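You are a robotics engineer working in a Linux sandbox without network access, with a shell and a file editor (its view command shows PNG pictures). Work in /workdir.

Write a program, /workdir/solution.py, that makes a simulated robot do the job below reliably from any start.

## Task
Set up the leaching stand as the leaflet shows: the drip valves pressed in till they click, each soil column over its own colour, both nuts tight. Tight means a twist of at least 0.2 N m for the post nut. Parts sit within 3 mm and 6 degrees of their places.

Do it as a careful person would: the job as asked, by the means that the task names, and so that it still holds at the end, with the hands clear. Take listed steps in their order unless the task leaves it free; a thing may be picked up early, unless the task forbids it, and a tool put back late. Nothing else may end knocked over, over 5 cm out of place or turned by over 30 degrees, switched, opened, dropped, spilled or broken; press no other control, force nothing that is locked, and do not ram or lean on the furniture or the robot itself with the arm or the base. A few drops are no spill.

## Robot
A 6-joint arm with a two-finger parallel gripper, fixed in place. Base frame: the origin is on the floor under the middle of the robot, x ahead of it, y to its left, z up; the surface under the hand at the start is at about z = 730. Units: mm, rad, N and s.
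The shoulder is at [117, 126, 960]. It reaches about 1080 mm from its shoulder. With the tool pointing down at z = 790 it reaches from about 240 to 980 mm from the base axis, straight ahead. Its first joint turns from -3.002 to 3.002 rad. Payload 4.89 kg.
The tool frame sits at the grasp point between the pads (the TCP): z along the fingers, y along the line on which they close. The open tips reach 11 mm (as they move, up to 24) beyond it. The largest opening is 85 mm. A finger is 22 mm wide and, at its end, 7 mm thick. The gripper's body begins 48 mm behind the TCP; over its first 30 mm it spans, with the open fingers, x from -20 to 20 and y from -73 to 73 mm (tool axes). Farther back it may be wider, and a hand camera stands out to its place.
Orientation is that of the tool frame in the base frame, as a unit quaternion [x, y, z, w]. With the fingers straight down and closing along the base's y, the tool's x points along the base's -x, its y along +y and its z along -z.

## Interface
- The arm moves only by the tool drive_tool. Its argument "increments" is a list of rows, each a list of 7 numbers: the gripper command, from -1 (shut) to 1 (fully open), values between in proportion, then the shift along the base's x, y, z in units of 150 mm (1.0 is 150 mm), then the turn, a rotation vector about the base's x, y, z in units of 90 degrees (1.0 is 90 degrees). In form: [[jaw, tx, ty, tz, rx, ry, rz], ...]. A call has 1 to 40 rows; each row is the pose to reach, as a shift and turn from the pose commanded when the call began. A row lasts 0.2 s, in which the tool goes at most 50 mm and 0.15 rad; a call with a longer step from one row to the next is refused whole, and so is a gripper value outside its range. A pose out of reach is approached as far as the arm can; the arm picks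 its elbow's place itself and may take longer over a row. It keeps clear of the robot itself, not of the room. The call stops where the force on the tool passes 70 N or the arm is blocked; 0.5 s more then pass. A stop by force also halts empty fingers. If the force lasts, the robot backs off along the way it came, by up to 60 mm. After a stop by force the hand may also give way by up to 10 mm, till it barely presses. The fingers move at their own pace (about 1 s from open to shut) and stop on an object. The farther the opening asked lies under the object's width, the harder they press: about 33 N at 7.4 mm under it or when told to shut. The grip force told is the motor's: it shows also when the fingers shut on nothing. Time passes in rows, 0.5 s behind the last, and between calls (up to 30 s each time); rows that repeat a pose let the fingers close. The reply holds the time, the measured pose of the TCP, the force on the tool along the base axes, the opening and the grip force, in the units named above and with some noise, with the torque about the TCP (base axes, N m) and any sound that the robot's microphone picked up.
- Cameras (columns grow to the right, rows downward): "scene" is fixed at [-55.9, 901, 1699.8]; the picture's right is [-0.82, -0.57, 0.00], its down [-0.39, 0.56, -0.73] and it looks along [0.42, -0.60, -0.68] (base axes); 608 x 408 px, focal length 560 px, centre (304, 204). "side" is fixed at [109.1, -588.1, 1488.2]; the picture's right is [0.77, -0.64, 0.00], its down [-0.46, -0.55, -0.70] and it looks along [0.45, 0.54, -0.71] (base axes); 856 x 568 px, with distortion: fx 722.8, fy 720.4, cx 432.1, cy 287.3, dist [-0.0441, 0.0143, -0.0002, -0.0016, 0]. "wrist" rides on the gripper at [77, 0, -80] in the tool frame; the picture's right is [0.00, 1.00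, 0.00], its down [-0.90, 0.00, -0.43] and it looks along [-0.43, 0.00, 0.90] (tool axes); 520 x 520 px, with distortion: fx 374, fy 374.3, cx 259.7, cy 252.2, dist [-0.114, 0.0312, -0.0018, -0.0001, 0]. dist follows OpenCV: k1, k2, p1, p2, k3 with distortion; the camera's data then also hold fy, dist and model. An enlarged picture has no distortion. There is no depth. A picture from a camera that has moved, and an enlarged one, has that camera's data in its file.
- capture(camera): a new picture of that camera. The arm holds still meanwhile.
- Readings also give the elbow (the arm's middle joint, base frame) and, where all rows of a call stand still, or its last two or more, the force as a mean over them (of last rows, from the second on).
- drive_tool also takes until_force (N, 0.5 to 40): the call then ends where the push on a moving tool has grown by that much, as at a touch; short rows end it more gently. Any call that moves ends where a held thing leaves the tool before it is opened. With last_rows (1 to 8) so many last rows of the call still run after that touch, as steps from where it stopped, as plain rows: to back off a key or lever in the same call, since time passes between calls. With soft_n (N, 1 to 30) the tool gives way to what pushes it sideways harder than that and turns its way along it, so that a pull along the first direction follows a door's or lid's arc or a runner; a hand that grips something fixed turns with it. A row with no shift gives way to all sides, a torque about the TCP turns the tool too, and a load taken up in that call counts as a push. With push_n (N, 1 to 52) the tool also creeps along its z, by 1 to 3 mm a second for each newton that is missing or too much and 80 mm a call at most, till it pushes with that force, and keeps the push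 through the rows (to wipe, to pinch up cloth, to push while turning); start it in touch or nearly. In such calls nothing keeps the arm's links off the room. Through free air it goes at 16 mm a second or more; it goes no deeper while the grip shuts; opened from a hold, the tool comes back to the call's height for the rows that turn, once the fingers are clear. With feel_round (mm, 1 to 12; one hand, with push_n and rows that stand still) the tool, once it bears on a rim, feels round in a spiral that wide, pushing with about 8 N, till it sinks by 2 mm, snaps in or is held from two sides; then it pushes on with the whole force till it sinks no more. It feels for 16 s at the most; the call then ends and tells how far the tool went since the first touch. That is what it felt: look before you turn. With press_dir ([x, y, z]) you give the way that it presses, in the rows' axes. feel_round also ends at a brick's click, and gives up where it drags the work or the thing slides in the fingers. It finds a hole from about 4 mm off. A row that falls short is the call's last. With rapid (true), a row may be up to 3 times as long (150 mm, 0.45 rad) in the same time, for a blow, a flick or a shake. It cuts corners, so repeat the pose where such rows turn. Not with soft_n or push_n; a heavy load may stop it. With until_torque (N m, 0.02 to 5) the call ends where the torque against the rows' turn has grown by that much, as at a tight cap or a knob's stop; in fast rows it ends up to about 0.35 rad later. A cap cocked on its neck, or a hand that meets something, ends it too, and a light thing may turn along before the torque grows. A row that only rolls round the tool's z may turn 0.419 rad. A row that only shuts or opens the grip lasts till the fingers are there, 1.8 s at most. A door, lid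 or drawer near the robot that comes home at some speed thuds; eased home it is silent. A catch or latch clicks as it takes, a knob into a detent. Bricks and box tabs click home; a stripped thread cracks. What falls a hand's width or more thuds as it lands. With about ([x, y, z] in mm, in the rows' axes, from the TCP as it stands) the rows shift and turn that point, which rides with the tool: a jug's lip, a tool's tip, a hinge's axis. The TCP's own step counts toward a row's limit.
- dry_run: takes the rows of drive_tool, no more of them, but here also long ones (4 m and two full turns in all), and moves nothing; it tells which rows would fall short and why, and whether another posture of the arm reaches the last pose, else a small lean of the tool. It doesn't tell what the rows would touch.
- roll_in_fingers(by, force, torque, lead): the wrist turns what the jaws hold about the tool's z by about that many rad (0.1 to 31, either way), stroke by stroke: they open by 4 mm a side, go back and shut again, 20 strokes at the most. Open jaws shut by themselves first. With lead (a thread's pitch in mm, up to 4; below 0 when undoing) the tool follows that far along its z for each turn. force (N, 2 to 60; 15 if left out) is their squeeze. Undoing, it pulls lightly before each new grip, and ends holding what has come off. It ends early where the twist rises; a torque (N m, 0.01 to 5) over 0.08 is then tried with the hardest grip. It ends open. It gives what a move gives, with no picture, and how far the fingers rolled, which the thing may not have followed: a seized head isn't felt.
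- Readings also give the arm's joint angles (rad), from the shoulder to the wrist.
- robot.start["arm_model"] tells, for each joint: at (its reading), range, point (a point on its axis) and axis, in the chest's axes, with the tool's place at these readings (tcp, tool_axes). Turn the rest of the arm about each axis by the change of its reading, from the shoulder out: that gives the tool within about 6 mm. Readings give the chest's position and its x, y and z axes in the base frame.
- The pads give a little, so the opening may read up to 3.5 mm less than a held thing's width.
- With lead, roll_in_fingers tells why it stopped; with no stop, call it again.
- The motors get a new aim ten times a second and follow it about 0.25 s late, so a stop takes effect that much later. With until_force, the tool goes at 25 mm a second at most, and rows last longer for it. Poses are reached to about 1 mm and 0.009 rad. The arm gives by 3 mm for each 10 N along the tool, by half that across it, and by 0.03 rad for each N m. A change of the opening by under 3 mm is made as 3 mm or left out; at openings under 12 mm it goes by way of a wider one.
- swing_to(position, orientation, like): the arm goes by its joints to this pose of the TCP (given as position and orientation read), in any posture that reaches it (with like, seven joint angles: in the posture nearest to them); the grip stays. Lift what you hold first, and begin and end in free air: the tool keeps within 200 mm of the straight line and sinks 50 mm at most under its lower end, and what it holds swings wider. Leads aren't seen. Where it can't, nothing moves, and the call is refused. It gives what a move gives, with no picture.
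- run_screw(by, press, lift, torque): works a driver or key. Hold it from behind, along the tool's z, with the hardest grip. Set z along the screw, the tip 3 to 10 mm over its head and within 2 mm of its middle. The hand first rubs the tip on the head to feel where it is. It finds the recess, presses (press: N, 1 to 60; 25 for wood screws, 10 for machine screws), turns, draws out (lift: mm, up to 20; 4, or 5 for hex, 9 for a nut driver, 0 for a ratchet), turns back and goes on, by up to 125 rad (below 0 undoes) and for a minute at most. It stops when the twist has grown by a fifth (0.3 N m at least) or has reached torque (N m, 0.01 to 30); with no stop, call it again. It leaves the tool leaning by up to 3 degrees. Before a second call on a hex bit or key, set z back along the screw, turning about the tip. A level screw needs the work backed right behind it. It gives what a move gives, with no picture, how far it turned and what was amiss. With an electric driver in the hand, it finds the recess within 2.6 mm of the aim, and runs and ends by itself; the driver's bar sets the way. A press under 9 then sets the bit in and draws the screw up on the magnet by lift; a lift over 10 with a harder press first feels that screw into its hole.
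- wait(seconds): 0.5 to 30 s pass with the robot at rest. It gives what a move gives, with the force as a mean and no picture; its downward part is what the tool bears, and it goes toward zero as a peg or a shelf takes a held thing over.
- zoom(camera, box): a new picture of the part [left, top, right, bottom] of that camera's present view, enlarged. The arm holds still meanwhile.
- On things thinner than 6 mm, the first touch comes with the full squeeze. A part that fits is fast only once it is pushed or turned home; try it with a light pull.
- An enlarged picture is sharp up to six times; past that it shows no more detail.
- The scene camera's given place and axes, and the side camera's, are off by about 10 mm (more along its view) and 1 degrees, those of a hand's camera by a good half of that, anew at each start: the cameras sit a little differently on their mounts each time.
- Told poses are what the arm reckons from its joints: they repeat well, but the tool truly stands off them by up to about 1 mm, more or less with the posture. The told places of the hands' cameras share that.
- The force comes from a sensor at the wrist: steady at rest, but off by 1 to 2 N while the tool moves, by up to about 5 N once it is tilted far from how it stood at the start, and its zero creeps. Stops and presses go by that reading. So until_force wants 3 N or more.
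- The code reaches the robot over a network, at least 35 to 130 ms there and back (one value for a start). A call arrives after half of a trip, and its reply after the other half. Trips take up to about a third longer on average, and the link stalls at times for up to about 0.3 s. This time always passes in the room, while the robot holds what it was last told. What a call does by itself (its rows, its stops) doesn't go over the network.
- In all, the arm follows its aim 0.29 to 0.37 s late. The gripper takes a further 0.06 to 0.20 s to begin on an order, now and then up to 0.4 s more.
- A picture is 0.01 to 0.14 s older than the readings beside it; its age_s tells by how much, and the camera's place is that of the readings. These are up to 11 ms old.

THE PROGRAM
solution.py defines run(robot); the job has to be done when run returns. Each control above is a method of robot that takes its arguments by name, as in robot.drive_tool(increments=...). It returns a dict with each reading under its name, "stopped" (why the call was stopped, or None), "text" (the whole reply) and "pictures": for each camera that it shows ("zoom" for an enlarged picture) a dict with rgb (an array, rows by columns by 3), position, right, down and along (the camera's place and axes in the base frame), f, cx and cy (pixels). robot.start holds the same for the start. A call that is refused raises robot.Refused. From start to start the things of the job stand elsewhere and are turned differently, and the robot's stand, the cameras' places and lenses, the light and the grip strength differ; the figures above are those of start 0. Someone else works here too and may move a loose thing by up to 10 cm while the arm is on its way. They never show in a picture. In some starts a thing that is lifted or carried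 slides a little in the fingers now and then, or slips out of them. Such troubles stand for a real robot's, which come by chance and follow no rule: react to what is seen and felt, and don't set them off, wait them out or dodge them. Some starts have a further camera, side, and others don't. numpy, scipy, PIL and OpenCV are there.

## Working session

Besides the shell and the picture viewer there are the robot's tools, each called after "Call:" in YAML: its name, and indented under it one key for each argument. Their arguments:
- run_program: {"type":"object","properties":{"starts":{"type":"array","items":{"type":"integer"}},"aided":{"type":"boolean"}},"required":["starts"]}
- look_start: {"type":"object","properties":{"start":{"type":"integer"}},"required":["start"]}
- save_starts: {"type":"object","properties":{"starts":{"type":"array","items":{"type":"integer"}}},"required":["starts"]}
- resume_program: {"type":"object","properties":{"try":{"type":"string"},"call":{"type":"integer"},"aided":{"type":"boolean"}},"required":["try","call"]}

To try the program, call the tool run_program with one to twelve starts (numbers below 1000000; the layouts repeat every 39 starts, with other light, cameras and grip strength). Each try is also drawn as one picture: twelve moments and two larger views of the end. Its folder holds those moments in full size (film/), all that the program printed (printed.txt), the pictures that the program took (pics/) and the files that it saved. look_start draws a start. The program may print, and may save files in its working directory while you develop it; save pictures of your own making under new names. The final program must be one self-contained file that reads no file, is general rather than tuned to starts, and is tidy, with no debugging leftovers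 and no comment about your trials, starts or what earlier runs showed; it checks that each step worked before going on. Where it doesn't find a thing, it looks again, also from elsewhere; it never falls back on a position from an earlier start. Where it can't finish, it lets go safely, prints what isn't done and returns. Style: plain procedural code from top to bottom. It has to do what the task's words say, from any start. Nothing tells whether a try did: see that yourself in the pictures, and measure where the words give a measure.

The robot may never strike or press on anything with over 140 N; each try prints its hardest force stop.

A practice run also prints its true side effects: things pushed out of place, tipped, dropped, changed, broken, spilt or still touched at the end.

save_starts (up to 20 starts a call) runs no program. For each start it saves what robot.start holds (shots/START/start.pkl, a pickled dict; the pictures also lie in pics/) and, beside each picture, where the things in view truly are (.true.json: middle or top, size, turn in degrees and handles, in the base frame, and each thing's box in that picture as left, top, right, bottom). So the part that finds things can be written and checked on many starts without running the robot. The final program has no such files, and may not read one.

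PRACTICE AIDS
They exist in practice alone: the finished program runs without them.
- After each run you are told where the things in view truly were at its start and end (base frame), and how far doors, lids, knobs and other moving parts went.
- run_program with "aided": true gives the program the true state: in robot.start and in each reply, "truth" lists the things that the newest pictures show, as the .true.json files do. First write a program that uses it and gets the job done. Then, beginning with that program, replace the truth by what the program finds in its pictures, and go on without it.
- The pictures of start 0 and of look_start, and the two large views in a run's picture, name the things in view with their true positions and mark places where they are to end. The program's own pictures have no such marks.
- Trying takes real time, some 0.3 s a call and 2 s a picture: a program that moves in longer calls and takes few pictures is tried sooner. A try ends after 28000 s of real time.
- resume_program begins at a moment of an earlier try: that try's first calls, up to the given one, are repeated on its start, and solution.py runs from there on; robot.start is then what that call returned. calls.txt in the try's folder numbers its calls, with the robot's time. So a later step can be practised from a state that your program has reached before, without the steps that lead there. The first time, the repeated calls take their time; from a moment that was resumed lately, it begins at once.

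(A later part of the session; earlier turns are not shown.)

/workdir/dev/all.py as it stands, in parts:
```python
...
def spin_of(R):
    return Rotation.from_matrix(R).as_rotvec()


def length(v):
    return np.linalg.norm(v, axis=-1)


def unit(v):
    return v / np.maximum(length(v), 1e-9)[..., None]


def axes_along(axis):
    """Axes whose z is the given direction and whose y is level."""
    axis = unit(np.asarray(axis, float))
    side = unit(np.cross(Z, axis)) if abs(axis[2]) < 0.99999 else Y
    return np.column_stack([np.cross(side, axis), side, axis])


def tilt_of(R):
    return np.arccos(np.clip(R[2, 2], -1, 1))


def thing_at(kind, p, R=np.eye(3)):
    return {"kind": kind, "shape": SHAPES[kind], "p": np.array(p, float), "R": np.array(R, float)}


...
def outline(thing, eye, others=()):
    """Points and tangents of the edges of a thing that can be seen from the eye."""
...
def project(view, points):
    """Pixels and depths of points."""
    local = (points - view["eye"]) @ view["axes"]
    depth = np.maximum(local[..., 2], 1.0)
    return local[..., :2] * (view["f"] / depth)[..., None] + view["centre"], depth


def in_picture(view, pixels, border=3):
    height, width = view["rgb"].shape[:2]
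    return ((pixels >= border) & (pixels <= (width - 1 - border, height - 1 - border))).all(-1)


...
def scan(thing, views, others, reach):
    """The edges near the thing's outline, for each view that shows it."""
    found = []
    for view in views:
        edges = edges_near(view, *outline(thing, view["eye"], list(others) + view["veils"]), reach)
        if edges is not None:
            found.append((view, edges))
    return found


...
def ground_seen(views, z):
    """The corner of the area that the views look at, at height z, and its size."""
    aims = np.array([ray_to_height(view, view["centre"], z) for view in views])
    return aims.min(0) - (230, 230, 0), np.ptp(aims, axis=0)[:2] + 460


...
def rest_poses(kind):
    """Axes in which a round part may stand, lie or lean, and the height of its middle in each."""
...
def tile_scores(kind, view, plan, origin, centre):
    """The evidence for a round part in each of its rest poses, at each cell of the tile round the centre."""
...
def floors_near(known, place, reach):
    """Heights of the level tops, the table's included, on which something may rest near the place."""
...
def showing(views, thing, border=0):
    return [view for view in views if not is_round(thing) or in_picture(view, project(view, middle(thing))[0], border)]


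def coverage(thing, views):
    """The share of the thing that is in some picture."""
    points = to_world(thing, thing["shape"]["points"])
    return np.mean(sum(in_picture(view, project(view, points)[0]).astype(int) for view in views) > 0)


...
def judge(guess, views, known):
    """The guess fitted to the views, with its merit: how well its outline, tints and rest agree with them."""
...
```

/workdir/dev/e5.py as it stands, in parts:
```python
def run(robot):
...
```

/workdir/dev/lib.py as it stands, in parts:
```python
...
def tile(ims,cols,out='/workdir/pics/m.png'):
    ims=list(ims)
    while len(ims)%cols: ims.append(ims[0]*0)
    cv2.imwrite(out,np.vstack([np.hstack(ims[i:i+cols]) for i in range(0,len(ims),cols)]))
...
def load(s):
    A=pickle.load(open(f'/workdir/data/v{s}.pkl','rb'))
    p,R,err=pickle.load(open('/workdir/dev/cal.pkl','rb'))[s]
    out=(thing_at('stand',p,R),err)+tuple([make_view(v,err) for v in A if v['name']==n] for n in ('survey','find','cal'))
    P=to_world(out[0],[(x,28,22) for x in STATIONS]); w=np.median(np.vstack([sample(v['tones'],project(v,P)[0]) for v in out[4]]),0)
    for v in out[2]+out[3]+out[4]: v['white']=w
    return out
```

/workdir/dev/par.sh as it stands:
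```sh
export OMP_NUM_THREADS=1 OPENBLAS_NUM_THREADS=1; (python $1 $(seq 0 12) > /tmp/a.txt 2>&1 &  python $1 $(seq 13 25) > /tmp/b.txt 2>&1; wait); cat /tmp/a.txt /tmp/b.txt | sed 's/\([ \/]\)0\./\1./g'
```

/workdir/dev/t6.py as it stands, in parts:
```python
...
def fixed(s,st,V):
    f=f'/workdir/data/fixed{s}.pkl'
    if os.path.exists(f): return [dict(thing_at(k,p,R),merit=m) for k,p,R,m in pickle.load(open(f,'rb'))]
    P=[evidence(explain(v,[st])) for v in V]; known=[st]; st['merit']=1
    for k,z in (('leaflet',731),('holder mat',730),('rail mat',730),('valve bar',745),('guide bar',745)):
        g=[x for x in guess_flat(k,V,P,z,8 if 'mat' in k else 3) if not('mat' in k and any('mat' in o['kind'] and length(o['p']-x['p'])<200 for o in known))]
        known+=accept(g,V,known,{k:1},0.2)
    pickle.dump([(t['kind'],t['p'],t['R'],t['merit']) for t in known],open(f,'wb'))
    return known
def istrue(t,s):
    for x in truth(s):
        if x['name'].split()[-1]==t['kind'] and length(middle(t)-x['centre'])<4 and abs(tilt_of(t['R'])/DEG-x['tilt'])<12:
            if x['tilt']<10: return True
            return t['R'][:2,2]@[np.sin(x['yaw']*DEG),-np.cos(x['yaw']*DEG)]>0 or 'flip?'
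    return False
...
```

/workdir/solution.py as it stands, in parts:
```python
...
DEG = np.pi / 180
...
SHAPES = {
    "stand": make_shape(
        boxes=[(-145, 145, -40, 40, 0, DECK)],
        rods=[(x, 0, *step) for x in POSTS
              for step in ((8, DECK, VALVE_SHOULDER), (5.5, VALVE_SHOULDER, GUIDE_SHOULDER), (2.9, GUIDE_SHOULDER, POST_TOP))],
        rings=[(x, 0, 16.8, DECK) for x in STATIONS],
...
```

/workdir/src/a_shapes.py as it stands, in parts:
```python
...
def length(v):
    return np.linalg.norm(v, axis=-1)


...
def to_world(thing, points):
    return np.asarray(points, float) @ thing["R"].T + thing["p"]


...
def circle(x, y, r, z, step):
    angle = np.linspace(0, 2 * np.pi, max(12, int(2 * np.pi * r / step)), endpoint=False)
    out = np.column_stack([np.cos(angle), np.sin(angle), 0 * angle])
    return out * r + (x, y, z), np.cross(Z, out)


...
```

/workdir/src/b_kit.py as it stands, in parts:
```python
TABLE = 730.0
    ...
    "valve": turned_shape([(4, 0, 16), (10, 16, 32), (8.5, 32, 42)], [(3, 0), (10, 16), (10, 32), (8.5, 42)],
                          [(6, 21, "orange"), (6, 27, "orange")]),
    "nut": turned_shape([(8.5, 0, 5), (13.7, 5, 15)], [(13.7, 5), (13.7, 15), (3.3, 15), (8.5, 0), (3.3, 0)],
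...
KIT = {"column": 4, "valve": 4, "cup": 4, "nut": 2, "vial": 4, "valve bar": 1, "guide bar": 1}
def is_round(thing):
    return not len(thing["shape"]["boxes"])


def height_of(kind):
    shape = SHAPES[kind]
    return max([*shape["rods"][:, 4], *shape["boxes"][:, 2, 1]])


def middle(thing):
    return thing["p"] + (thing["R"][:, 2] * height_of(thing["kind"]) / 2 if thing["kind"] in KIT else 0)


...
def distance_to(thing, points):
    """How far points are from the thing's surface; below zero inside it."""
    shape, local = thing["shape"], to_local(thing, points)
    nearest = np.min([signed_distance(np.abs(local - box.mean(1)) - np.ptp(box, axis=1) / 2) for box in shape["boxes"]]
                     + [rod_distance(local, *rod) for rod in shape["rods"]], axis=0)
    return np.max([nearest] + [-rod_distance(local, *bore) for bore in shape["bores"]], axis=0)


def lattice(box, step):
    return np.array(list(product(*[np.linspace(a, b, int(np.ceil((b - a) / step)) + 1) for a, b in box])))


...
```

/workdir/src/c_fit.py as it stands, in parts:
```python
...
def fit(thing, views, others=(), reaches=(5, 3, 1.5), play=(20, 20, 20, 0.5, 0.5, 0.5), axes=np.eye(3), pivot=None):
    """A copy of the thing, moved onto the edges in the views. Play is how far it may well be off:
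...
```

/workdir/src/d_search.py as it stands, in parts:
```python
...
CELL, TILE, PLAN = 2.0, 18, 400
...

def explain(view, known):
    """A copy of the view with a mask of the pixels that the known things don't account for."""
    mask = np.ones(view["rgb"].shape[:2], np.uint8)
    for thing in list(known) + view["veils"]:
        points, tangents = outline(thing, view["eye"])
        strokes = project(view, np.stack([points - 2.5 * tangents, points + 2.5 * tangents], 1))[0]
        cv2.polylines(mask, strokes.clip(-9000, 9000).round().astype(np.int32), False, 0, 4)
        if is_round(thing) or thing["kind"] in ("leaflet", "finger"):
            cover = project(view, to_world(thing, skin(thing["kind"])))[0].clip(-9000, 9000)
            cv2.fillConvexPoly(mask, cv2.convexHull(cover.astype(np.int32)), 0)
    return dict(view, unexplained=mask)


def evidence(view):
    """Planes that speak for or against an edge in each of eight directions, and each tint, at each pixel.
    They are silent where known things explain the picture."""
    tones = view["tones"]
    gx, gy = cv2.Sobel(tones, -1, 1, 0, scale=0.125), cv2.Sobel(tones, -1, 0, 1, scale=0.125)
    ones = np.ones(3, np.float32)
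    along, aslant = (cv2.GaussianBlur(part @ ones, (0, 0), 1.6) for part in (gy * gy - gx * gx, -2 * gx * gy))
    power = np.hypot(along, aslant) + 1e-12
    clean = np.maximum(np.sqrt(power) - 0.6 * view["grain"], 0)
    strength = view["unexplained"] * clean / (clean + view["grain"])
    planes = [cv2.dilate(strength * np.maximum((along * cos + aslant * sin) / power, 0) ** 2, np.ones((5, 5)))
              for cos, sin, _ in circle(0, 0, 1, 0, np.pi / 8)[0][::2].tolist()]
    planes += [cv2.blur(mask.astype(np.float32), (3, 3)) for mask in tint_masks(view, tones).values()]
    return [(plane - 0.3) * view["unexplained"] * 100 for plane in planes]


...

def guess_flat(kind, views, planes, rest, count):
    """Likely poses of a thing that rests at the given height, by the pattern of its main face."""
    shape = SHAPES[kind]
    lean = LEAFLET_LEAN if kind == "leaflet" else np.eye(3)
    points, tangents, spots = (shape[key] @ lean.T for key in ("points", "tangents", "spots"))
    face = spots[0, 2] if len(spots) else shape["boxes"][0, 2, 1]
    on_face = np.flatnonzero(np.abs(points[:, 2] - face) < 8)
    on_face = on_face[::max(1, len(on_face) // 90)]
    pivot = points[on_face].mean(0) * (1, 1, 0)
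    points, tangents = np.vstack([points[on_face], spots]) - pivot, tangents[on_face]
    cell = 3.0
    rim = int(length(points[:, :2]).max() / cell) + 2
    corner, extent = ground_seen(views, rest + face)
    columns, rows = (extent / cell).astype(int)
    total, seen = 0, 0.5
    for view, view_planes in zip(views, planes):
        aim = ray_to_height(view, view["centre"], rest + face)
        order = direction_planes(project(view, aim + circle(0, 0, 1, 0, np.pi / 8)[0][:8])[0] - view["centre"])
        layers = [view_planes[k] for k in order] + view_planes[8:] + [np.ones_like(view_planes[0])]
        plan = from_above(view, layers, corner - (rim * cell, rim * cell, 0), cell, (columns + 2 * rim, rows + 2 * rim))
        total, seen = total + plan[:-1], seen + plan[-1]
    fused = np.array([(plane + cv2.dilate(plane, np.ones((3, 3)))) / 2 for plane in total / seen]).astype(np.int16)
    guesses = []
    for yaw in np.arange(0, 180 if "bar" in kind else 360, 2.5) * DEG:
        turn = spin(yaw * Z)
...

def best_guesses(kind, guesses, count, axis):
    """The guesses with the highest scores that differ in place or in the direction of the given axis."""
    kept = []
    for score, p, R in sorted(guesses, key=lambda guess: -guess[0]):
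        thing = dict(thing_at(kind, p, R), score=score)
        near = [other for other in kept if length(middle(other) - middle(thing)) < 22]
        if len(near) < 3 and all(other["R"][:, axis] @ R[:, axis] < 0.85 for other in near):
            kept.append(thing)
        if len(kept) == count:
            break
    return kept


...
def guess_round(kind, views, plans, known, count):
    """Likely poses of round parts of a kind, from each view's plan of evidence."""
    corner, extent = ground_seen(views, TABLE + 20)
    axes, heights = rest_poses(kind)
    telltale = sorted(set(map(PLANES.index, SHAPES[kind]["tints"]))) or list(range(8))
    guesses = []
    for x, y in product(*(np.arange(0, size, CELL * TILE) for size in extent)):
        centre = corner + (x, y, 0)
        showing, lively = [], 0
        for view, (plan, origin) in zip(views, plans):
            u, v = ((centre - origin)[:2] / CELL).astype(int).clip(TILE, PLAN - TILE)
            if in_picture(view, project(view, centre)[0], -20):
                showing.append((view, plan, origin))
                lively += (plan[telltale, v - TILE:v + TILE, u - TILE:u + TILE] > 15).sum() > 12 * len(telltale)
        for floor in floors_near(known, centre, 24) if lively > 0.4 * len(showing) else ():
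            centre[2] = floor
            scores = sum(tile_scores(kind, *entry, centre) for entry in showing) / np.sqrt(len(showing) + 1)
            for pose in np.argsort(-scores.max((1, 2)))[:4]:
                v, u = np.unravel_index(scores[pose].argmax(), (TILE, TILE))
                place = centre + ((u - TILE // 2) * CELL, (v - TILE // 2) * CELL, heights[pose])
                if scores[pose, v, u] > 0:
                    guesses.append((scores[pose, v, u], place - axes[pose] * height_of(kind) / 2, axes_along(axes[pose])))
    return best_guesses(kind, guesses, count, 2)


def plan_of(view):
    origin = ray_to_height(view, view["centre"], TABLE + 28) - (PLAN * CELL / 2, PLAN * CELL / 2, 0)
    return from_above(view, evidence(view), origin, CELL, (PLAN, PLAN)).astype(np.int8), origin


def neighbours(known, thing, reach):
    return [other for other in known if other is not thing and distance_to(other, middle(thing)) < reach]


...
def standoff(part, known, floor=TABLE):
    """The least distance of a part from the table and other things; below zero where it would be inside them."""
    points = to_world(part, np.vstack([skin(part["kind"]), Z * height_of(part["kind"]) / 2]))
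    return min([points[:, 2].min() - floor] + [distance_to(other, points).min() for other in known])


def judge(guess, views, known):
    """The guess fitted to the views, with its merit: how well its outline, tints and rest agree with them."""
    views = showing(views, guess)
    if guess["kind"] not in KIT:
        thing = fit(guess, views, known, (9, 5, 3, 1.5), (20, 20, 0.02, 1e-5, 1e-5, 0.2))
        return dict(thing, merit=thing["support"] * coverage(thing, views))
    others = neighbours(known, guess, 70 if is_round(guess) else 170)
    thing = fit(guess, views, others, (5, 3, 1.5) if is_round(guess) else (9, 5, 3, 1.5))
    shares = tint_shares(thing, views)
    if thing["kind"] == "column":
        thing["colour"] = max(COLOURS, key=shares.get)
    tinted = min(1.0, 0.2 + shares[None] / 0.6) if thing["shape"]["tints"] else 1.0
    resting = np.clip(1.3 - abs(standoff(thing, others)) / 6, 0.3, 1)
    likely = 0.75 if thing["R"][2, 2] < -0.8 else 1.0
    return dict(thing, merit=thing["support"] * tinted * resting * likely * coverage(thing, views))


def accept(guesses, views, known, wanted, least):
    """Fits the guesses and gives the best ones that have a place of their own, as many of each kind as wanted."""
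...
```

View /workdir/pics/m.png

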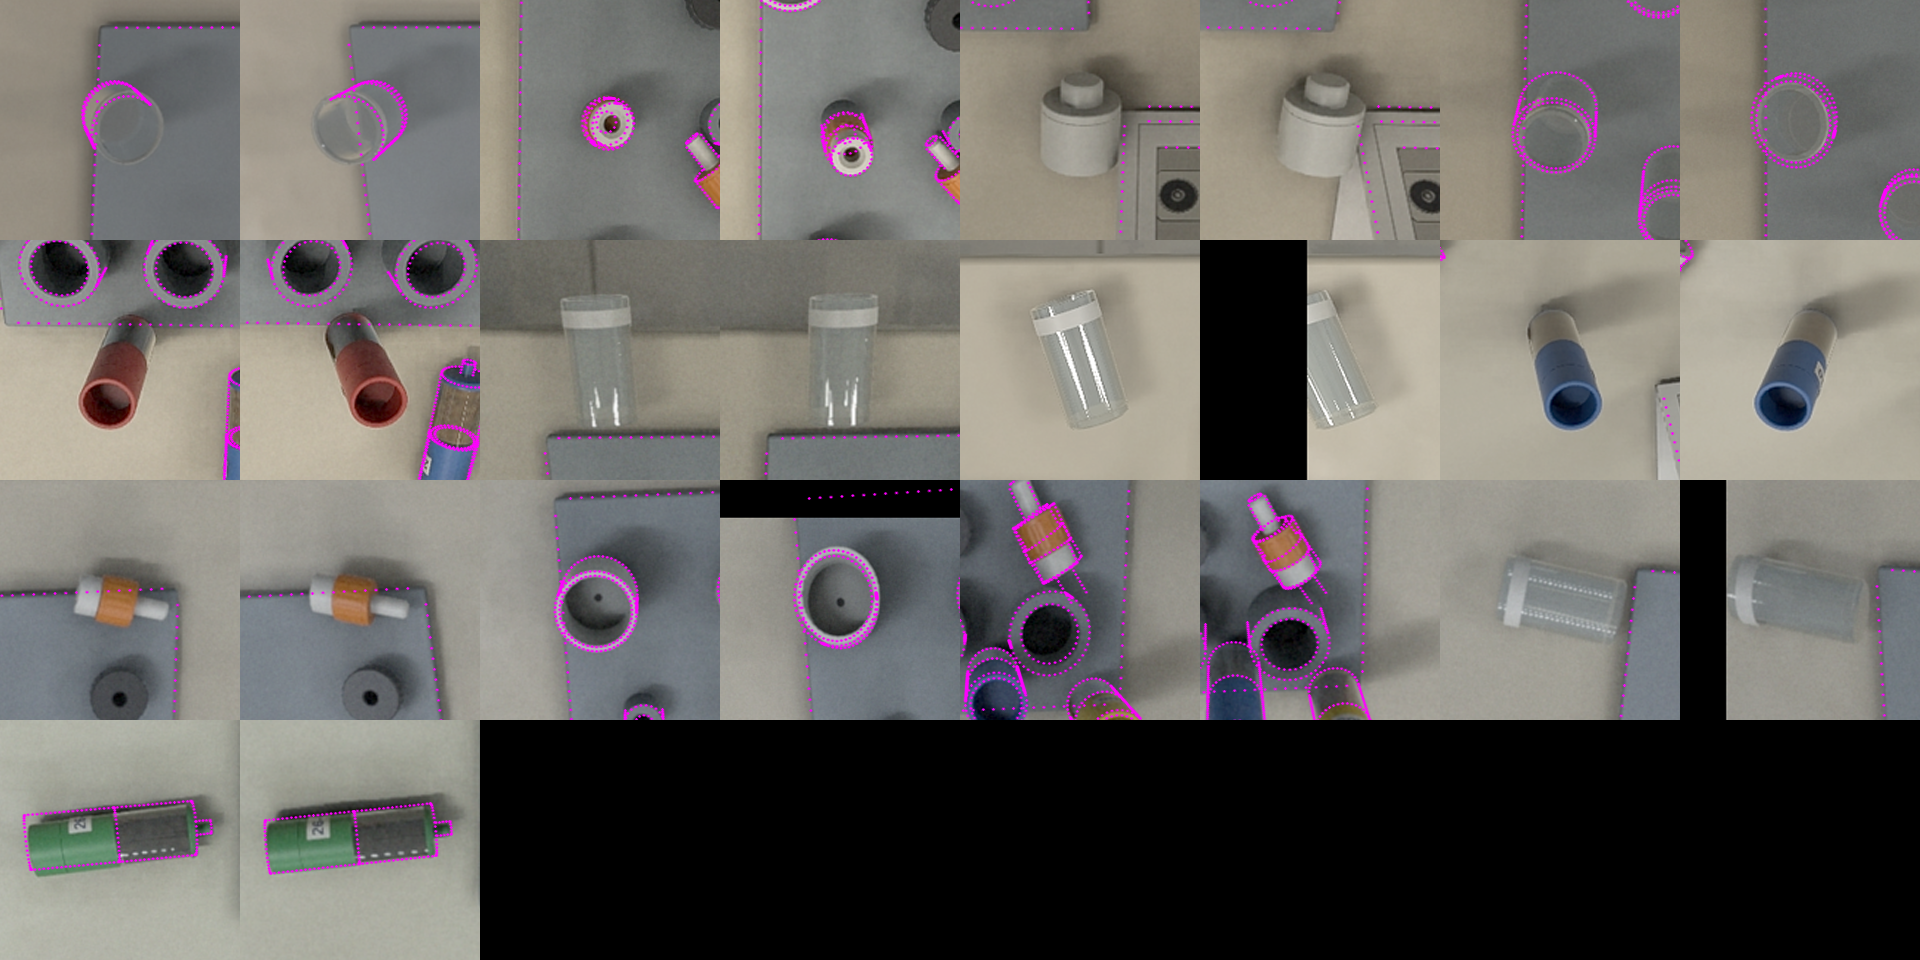

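```bash
cd /workdir; python - <<'EOF'
s=open('src/d_search.py').read()
s=s.replace('''def best_guesses(kind, guesses, count, axis):
    """The guesses with the highest scores that differ in place or in the direction of the given axis."""''','''def best_guesses(kind, guesses, count, axis, known=()):
    """The best guesses that aren't inside known things, and differ in place or in the direction of the given axis."""''')
s=s.replace('''        if len(near) < 3 and all(other["R"][:, axis] @ R[:, axis] < 0.85 for other in near):
            kept.append(thing)''','''        alike = any(other["R"][:, axis] @ R[:, axis] > 0.85 and abs(other["p"][2] - p[2]) < 6 for other in near)
        if len(near) < 4 and not alike and standoff(thing, neighbours(known, thing, 40), 0) > -5:
            kept.append(thing)''')
s=s.replace("return best_guesses(kind, guesses, count, 2)","return best_guesses(kind, guesses, count, 2, known)")
s=s.replace('''    thing = fit(guess, views, others, (5, 3, 1.5) if is_round(guess) else (9, 5, 3, 1.5))
''','''    thing = fit(guess, views, others, (6, 3.5) if is_round(guess) else (9, 5), (20, 20, 0.05, 0.002, 0.002, 0.5))
    thing = fit(thing, views, others, (2.5, 1.5) if tilt_of(guess["R"]) < 0.05 and is_round(guess) else (5, 3, 1.5))
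''')
s+='''def find_parts(views, known, wanted):
    """Searches the views for so many parts of each kind: the plain ones first, then the rest in what these leave."""
    found = []
    for kinds, least in ((("valve bar", "guide bar"), 0.5), (("column", "valve", "cup"), 0.42),
                         (KIT, 0.38), (KIT, 0.3), (KIT, 0.2)):
        short = {kind: wanted.get(kind, 0) - sum(part["kind"] == kind for part in found) for kind in kinds}
        short = {kind: count for kind, count in short.items() if count > 0}
        if not short:
            continue
        fresh = [explain(view, known + found) for view in views]
        plans = [plan_of(view) for view in fresh] if any("bar" not in kind for kind in short) else []
        guesses = []
        for kind, count in short.items():
            if "bar" in kind:
                guesses += [guess for rest in ((12,) if least > 0.4 else (0, 25, 45))
                            for guess in guess_flat(kind, fresh, TABLE + rest, 4)]
            else:
                guesses += guess_round(kind, fresh, plans, known + found, 16 + 3 * count)
        found += accept(guesses, fresh, known + found, short, least)
    return found


'''
s=s.replace("def guess_flat(kind, views, planes, rest, count):","def guess_flat(kind, views, rest, count):")
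s=s.replace('''    for view, view_planes in zip(views, planes):
''','''    for view in views:
        planes = evidence(view)
''').replace("view_planes","planes")
open('src/d_search.py','w').write(s)
s=open('src/b_kit.py').read()
s=s.replace('[(6, 21, "orange"), (6, 27, "orange")]','[(8.5, 20, "orange"), (6, 27, "orange")]')
open('src/b_kit.py','w').write(s)
s=open('dev/t6.py').read()
s=s.replace("P=[evidence(explain(v,[st])) for v in V]","P=[explain(v,[st]) for v in V]").replace("guess_flat(k,V,P,z","guess_flat(k,P,z")
open('dev/t6.py','w').write(s)
EOF
cd dev; cat > t7.py <<'EOF'
from t6 import *
for s in map(int,sys.argv[1:]):
    st,err,V,F,C=load(s); known=fixed(s,st,V)[:4]; msg='%d fx %.2f %d |'%(s,min(t['merit'] for t in known[1:]),spin_of(known[3]['R'])[2]/DEG)
    t0=time.time(); A=find_parts(V,known,KIT)
    for k in KIT:
        a=[t for t in A if t['kind']==k]
        msg+=' %.2f'%min([t['merit'] for t in a]+[1])
        if len(a)<KIT[k]: msg+=' SHORT'+k
        if k in('column','cup','vial'): msg+=''.join(' BAD(%s %s %d)'%(k,middle(t).astype(int),tilt_of(t['R'])/DEG) for t in a if not istrue(t,s))
    print(msg,int(time.time()-t0),len({t.get('colour') for t in A})-1,flush=True)
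    pickle.dump([{k:v for k,v in t.items() if k!='shape'} for t in known+A],open(f'/workdir/data/known{s}.pkl','wb'))
EOF
bash par.sh t7.py
```

```text
0 fx .27 1 | .47 .49 .52 .55 .38 .69 .73 31 4
1 fx .38 0 | .56 .63 .67 .69 .37 BAD(vial [423 186 763] 179) .81 .79 31 4
2 fx .36 2 | .56 .60 .65 .68 .41 .84 .85 30 4
3 fx .38 6 | .54 .57 .63 .67 .49 .79 .67 30 4
4 fx .36 4 | .54 .61 SHORTvalve .61 .60 .43 .72 .66 32 4
5 fx .41 -5 | .59 .55 .64 .70 .52 .83 .85 27 4
6 fx .32 -4 | .52 .55 .56 .63 .50 .80 .84 29 4
7 fx .36 -4 | .50 .59 .61 .60 .40 .76 .79 28 4
8 fx .27 -1 | .24 BAD(column [ 884 -366  757] 57) .42 .52 .54 .48 .66 .65 38 4
9 fx .33 -1 | .43 .48 .55 .60 .28 .75 .79 34 4
10 fx .36 -8 | .55 .58 .65 .67 .49 .84 .76 19 4
11 fx .28 9 | .41 .51 .40 .60 .38 .67 .64 24 4
12 fx .39 0 | .42 .55 .61 .59 .50 .71 .74 22 4
13 fx .37 -2 | .48 .59 .57 .23 .33 .82 .80 37 4
14 fx .31 0 | .52 .56 .58 .49 .45 .75 .68 27 4
15 fx .39 8 | .50 .57 .66 .68 .47 .84 .82 28 4
16 fx .39 10 | .54 .57 .63 .69 .40 .81 .83 28 4
17 fx .30 1 | .46 .52 .58 .63 .43 SHORTvial .75 .76 41 4
18 fx .42 5 | .61 .58 .69 .69 .54 SHORTvial .80 .82 42 4
19 fx .38 -1 | .49 .55 .57 .62 .42 .76 .79 22 4
20 fx .37 1 | .57 .50 .63 .62 .43 .78 .79 25 4
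21 fx .42 1 | .22 BAD(column [ 999 -174  759] 60) .55 .67 .77 .52 .84 .86 37 4
22 fx .35 -3 | .37 .49 .53 .71 .44 .75 .73 39 4
23 fx .34 -3 | .45 .50 .57 .57 .38 SHORTvial .74 .69 32 4
24 fx .33 -1 | .40 .34 .47 .49 .39 .57 .57 28 4
25 fx .29 0 | .52 .50 .60 .67 .49 .73 .77 28 4
```

```bash
cd /workdir/dev; cat > t11.py <<'EOF'
from t6 import *
def K(s): return [dict(t,shape=SHAPES[t['kind']]) for t in pickle.load(open(f'/workdir/data/known{s}.pkl','rb'))]
if __name__=='__main__':
  for s,k,c,a in ((21,'column',(968,-185,772),Z),(18,'vial',(494,127,744),(-.95,-.3,0)),(17,'vial',(411,228,744),(-1,0,0))):
    st,err,V,F,C=load(s); known=[t for t in K(s) if length(middle(t)-c)>50]
    t=thing_at(k,c-unit(np.array(a))*height_of(k)/2,axes_along(a)); V=[explain(v,known) for v in V]
    j=judge(t,V,known); print(len(showing(V,t)),j['merit'],j['support'],coverage(j,V),standoff(j,known),ground_seen(V,750),V[0]['centre'])
    print([(int(g['score']),middle(g).astype(int)) for g in guess_round(k,V,[plan_of(v) for v in V],known,6)])
  import cProfile,pstats
  st,err,V,F,C=load(2); known=K(2)[:4]
  cProfile.run('find_parts(V,known,KIT)','/tmp/prof'); pstats.Stats('/tmp/prof').sort_stats('tottime').print_stats(12)
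EOF
OPENBLAS_NUM_THREADS=1 python t11.py | cut -c1-260 | grep -v '^$'
```

```text
2 0.5894213181402245 0.5894213181402245 1.0 -0.8603793568081528 (array([ 515.8, -615.3,  750. ]), array([ 738.89, 1321.28])) [259.3 411.3]
[(2220, array([813,  62, 764])), (2027, array([771,  78, 764])), (1957, array([811,  60, 764])), (1894, array([863,  38, 764])), (1894, array([717,  98, 764])), (1891, array([711, 102, 764]))]
3 0.4716636105512307 0.4716636105512307 1.0 1.1699081989296474 (array([ 388.01, -653.35,  750.  ]), array([ 725.23, 1322.37])) [259.3 411.3]
[(3604, array([676, 416, 765])), (3442, array([ 604, -271,  765])), (3181, array([566, 404, 765])), (3160, array([ 756, -269,  765])), (3012, array([674, 414, 781])), (2905, array([620, 410, 765]))]
4 0.15974115027830965 0.31271159562637846 1.0 -4.735045213945341 (array([ 300.48, -657.54,  750.  ]), array([ 723.57, 1320.79])) [259.3 411.3]
[(2962, array([566, 408, 765])), (2717, array([ 700, -317,  765])), (2630, array([ 706, -267,  765])), (2407, array([676, 410, 765])), (2371, array([564, 406, 782])), (2367, array([622, 408, 765]))]
Sun Jan  3 01:50:35 2027    /tmp/prof
         6912633 function calls (6902781 primitive calls) in 32.990 seconds
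   Ordered by: internal time
   List reduced from 244 to 12 due to restriction <12>
   ncalls  tottime  percall  cumtime  percall filename:lineno(function)
     6816    4.936    0.001   10.506    0.002 /workdir/dev/all.py:556(tile_scores)
   347619    3.565    0.000    3.565    0.000 {method 'reduce' of 'numpy.ufunc' objects}
   104553    2.056    0.000    2.056    0.000 /workdir/dev/all.py:249(project)
     1254    1.722    0.001    1.722    0.001 {warpPerspective}
    16285    1.468    0.000    2.497    0.000 /workdir/dev/all.py:206(blocked)
       76    1.457    0.019    3.267    0.043 /workdir/dev/all.py:453(evidence)
     5486    1.428    0.000    4.504    0.001 /workdir/dev/all.py:293(edges_near)
        5    0.934    0.187   15.656    3.131 /workdir/dev/all.py:589(guess_round)
      409    0.822    0.002    0.847    0.002 /workdir/dev/all.py:416(tint_masks)
     7729    0.746    0.000    4.209    0.001 /workdir/dev/all.py:231(outline)
    18968    0.652    0.000    0.652    0.000 {remap}
```

```bash
cd /workdir/dev; cat > t12.py <<'EOF'
from t11 import *
ims=[]
for s,k,c,a in ((21,'column',(968,-185,772),Z),(18,'vial',(494,127,744),(-.95,-.3,0)),(23,'vial',(457,297,744),(-.1,-1,0))):
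    st,err,V,F,C=load(s); known=[t for t in K(s) if length(middle(t)-c)>50]
    t=thing_at(k,c-unit(np.array(a))*height_of(k)/2,axes_along(a)); V=[explain(v,known) for v in showing(V,t)]
    P=[plan_of(v) for v in V]; cc=np.array([*c[:2],730.]); i=np.argmax(rest_poses(k)[0]@unit(np.array(a)))
    print([(tile_scores(k,v,*p,cc)[i].max(),np.unravel_index(tile_scores(k,v,*p,cc)[i].argmax(),(18,18))) for v,p in zip(V,P)],floors_near(known,cc,24))
    plan,o=P[0]; u,v=((cc-o)[:2]/2).astype(int)
    ims+=[cv2.resize((plan[j,v-25:v+25,u-25:u+25].astype(int)*2+70).astype(np.uint8),(150,150),interpolation=0) for j in (0,1,2,3,4,5,6,7,14)]
tile(ims,9)
EOF
OPENBLAS_NUM_THREADS=1 python t12.py | sed 's/np.int[0-9]*//g'
```

```text
[((4225), ((9), (10))), ((4359), ((9), (10)))] [730.0]
[((1198), ((17), (7))), ((2401), ((9), (9))), ((727), ((10), (10)))] [730.0]
[((1522), ((10), (8))), ((1645), ((9), (8)))] [730.0]
```

View /workdir/pics/m.png

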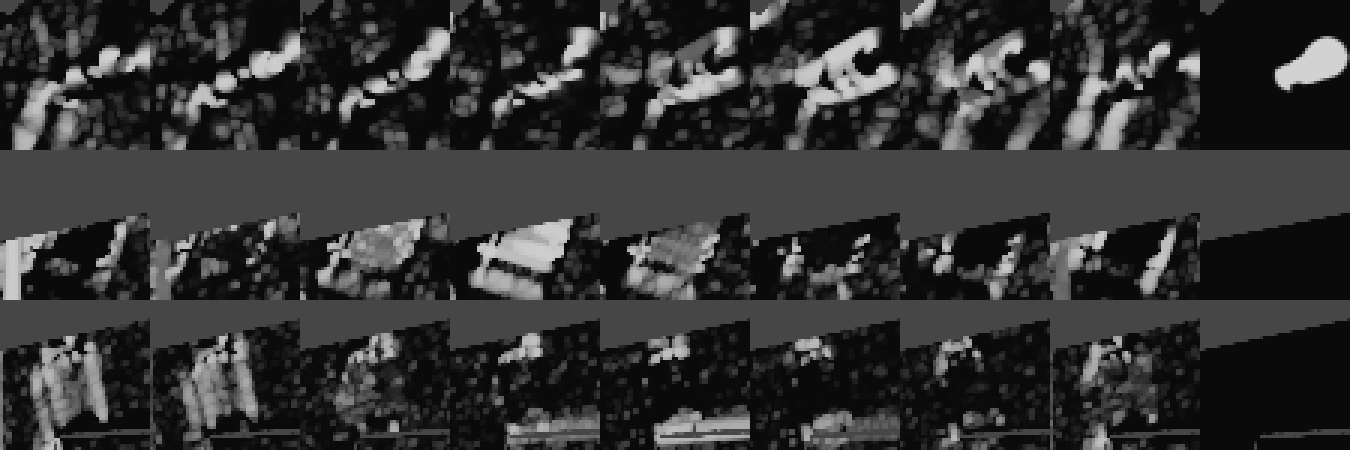

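```bash
cd /workdir; python - <<'EOF'
s=open('src/d_search.py').read()
a=s.index('def explain'); b=s.index('def evidence')
s=s[:a]+'''def explain(view, known):
    """A copy of the view with masks of the pixels that are off the known things' edges, and that these don't cover."""
    unexplained, uncovered = np.ones((2, *view["rgb"].shape[:2]), np.uint8)
    for thing in list(known) + view["veils"]:
        points, tangents = outline(thing, view["eye"])
        strokes = project(view, np.stack([points - 2.5 * tangents, points + 2.5 * tangents], 1))[0]
        cv2.polylines(unexplained, strokes.clip(-9000, 9000).round().astype(np.int32), False, 0, 4)
        pieces = [lattice(box, 400) for box in thing["shape"]["boxes"] if "mat" not in thing["kind"]]
        pieces += [np.vstack([circle(x, y, r, z, 6)[0] for z in ends]) for x, y, r, *ends in thing["shape"]["rods"]]
        for piece in pieces:
            hull = cv2.convexHull(project(view, to_world(thing, piece))[0].clip(-9000, 9000).astype(np.int32))
            cv2.fillConvexPoly(uncovered, hull, 0)
            if is_round(thing) or thing["kind"] in ("leaflet", "fingers"):
                cv2.fillConvexPoly(unexplained, hull, 0)
    return dict(view, unexplained=unexplained, uncovered=uncovered)


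'''+s[b:]
s=s.replace('''    return [(plane - 0.3) * view["unexplained"] * 100 for plane in planes]''','''    weight = view["unexplained"] * np.where(view["uncovered"], 100, 35).astype(np.float32)
    return [(plane - 0.3) * weight for plane in planes]''')
s=s.replace('''            u, v = ((centre - origin)[:2] / CELL).astype(int).clip(TILE, PLAN - TILE)
            if in_picture(view, project(view, centre)[0], -20):
                showing.append((view, plan, origin))
                lively += (plan[telltale, v - TILE:v + TILE, u - TILE:u + TILE] > 15).sum() > 12 * len(telltale)
''','''            if shown[k]:
                u, v = ((centre - origin)[:2] / CELL).astype(int).clip(reach, PLAN - reach)
                showing.append((view, plan, origin))
                lively += (plan[telltale, v - reach:v + reach, u - reach:u + reach] > 20).sum() > 12 * len(telltale)
''')
s=s.replace('''    for x, y in product(*(np.arange(0, size, CELL * TILE) for size in extent)):
        centre = corner + (x, y, 0)
        showing, lively = [], 0
        for view, (plan, origin) in zip(views, plans):''','''    reach = 30 if kind == "column" else TILE
    centres = corner + [(x, y, 0) for x, y in product(*(np.arange(0, size, CELL * TILE) for size in extent))]
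    in_view = [in_picture(view, project(view, centres)[0], -20) for view in views]
    for k, centre in enumerate(centres):
        showing, lively = [], 0
        for view, (plan, origin), shown in zip(views, plans, in_view):''')
s=s.replace('''    tinted = min(1.0, 0.2 + shares[None] / 0.6) if thing["shape"]["tints"] else 1.0''','''    expected = 0.15 if thing["kind"] == "valve" and abs(thing["R"][2, 2]) > 0.9 else 0.6
    tinted = min(1.0, 0.2 + shares[None] / expected) if thing["shape"]["tints"] else 1.0''')
open('src/d_search.py','w').write(s)
s=open('src/a_shapes.py').read()
s=s.replace('''    return np.linalg.norm(v, axis=-1)''','''    return np.sqrt(np.einsum("...k,...k", v, v))''')
open('src/a_shapes.py','w').write(s)
EOF
cd dev; bash par.sh t7.py | grep -E 'BAD|SHORT| \.2. .*\.[0-9]* [0-9]* 4|^2 '
```

```text
0 fx .27 1 | .47 .49 .52 .55 .38 .69 .73 31 4
2 fx .36 2 | .56 .60 .65 .68 .41 .84 .85 28 4
8 fx .27 -1 | .48 .42 .52 .54 .48 .66 .65 25 4
9 fx .33 -1 | .43 .48 .55 .60 .28 .75 .79 33 4
11 fx .28 9 | .41 .51 .40 .60 .38 .67 .64 40 4
12 fx .39 0 | .42 .25 .61 .59 .50 .71 .74 34 4
13 fx .37 -2 | .48 .59 .57 .67 .35 BAD(vial [478 154 745] 87) .82 .80 26 4
17 fx .30 1 | .46 .52 .58 .63 .43 SHORTvial .75 .76 35 4
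18 fx .42 5 | .61 .58 .69 .69 .47 BAD(vial [494 128 748] 93) .80 .82 32 4
21 fx .42 1 | .22 BAD(column [ 999 -174  759] 60) .55 .67 .77 .52 .84 .86 31 4
23 fx .34 -3 | .45 .50 .57 .57 .38 SHORTvial .74 .69 31 4
25 fx .29 0 | .52 .50 .60 .67 .49 .73 .77 26 4
```

```bash
cd /workdir/dev; cat > t12.py <<'EOF'
from t11 import *
for s,k,c,a in ((21,'column',(968,-185,772),Z),(23,'vial',(457,297,744),(-.1,-1,0)),(17,'vial',(411,228,744),(-1,0,0))):
    st,err,V,F,C=load(s); known=[t for t in K(s) if length(middle(t)-c)>50]
    t=thing_at(k,c-unit(np.array(a))*height_of(k)/2,axes_along(a)); V=[explain(v,known) for v in V]
    P=[plan_of(v) for v in V]
    print([(o['kind'],round(float(distance_to(o,middle(t))))) for o in neighbours(known,t,40)],standoff(t,neighbours(known,t,40),0))
    G=guess_round(k,V,P,known,20)
    print([(int(g['score']),middle(g).astype(int).tolist(),round(float(judge(g,V,known)['merit']),2)) for g in G[:7]])
EOF
OPENBLAS_NUM_THREADS=1 python t12.py | sed 's/np.int[0-9]*//g'
```

```text
[] 730.5
[(1560, [1005, -177, 752], 0.22), (1073, [1001, -203, 752], 0.12), (1055, [717, 100, 764], 0.05), (1000, [671, 120, 764], 0.18), (971, [711, 102, 764], 0.12), (959, [813, 62, 764], 0.03), (953, [775, 76, 764], 0.11)]
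[('rail mat', 34)] 6.058650771992404
[(2867, [704, -148, 765], 0.09), (2860, [666, -150, 765], 0.12), (2381, [672, -110, 765], 0.07), (2301, [710, -260, 765], 0.12), (2268, [558, -166, 765], 0.06), (2081, [556, -112, 765], 0.04), (2075, [706, -202, 765], 0.04)]
[('rail mat', 38)] 9.669948028716732
[(2426, [700, -317, 765], 0.15), (2273, [604, -281, 765], 0.07), (2236, [552, -325, 765], 0.12), (2206, [412, 228, 745], 0.18), (2181, [646, -343, 765], 0.16), (2098, [698, -367, 765], 0.15), (1975, [700, -255, 765], 0.07)]
```

```bash
cd /workdir/dev; cat > t12.py <<'EOF'
from t11 import *
for s,k,c,a in ((21,'column',(968,-185,772),Z),(23,'vial',(457,297,744),(-.1,-1,0))):
    st,err,V,F,C=load(s); known=[t for t in K(s) if length(middle(t)-c)>50]
    V=[explain(v,known) for v in V]; P=[plan_of(v) for v in V]
    corner,ext=ground_seen(V,750); cc=corner+np.round((c-corner)/36)*36*(1,1,0); print(cc,corner,ext); i=np.argmax(rest_poses(k)[0]@unit(np.array(a)))
    for v,p in zip(V,P):
        if in_picture(v,project(v,cc)[0],-20):
            sc=tile_scores(k,v,*p,cc-20*Z)[i]; print(v['eye'],project(v,cc)[0],sc.max(),np.unravel_index(sc.argmax(),(18,18)))
EOF
OPENBLAS_NUM_THREADS=1 python t12.py | sed 's/np.int[0-9]*//g'; grep -n "reach" ../src/d_search.py
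```

```text
[ 983.8 -183.3  750. ] [ 515.8 -615.3  750. ] [ 738.89 1321.28]
[ 792.48 -103.42 1111.04] [149.86 378.42] 4116 ((8), (1))
[ 700.27 -103.03 1120.67] [162.26 530.48] 647 ((9), (0))
[ 700.48 -242.32 1120.28] [335.28 530.27] 578 ((9), (3))
[ 791.5  -244.23 1112.15] [346.65 377.39] 4339 ((8), (1))
[ 754.56 -383.5  1098.51] [534.3  374.23] 259 ((6), (0))
[ 700.5  -383.62 1119.69] [512.49 528.39] 395 ((9), (0))
[468.84 309.13 750.  ] [ 360.84 -518.87  750.  ] [ 729.35 1323.91]
[ 537.92  436.57 1133.9 ] [33.07  2.91] 279 ((7), (4))
[ 407.32  436.37 1134.4 ] [ 69.67 243.14] 1530 ((4), (2))
[ 408.44  295.68 1133.7 ] [283.04 242.96] 1588 ((3), (3))
[ 538.64  296.58 1133.8 ] [284.62   2.04] 433 ((3), (3))
174:def floors_near(known, place, reach):
182:            heights += [top] * int(outside < reach)
183:            covered = max(covered, top - 1) if outside < -reach else covered
193:    reach = 30 if kind == "column" else TILE
200:                u, v = ((centre - origin)[:2] / CELL).astype(int).clip(reach, PLAN - reach)
202:                lively += (plan[telltale, v - reach:v + reach, u - reach:u + reach] > 20).sum() > 12 * len(telltale)
219:def neighbours(known, thing, reach):
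220:    return [other for other in known if other is not thing and distance_to(other, middle(thing)) < reach]
```

```bash
cd /workdir; python - <<'EOF'
s=open('src/d_search.py').read()
s=s.replace("project(view, centres)[0], -20)","project(view, centres)[0], 8)").replace("if lively > 0.4 * len(showing) else ()","if lively > 0.3 * len(showing) else ()").replace("/ np.sqrt(len(showing) + 1)","/ (len(showing) + 0.7)")
s=s.replace('''    planes += [cv2.blur(''','''    planes = [planes[k] - 0.5 * planes[k - 4] + 0.1 for k in range(8)]
    planes += [cv2.blur(''')
open('src/d_search.py','w').write(s)
EOF
cd dev; bash par.sh t7.py | grep -E 'BAD|SHORT|\|.* \.2. '
```

```text
9 fx .33 -1 | .43 .48 .55 .59 .28 .75 .79 32 4
11 fx .28 9 | .41 .51 .41 BAD(cup [429 259 748] 87) .60 .29 BAD(vial [ 826 -118  756] 60) .67 .64 34 4
17 fx .30 1 | .46 .52 .58 .63 .29 BAD(vial [314 -35 747] 94) .75 .76 30 4
18 fx .42 5 | .61 .58 .69 .69 .28 BAD(vial [476 117 743] 92) .80 .82 26 4
```

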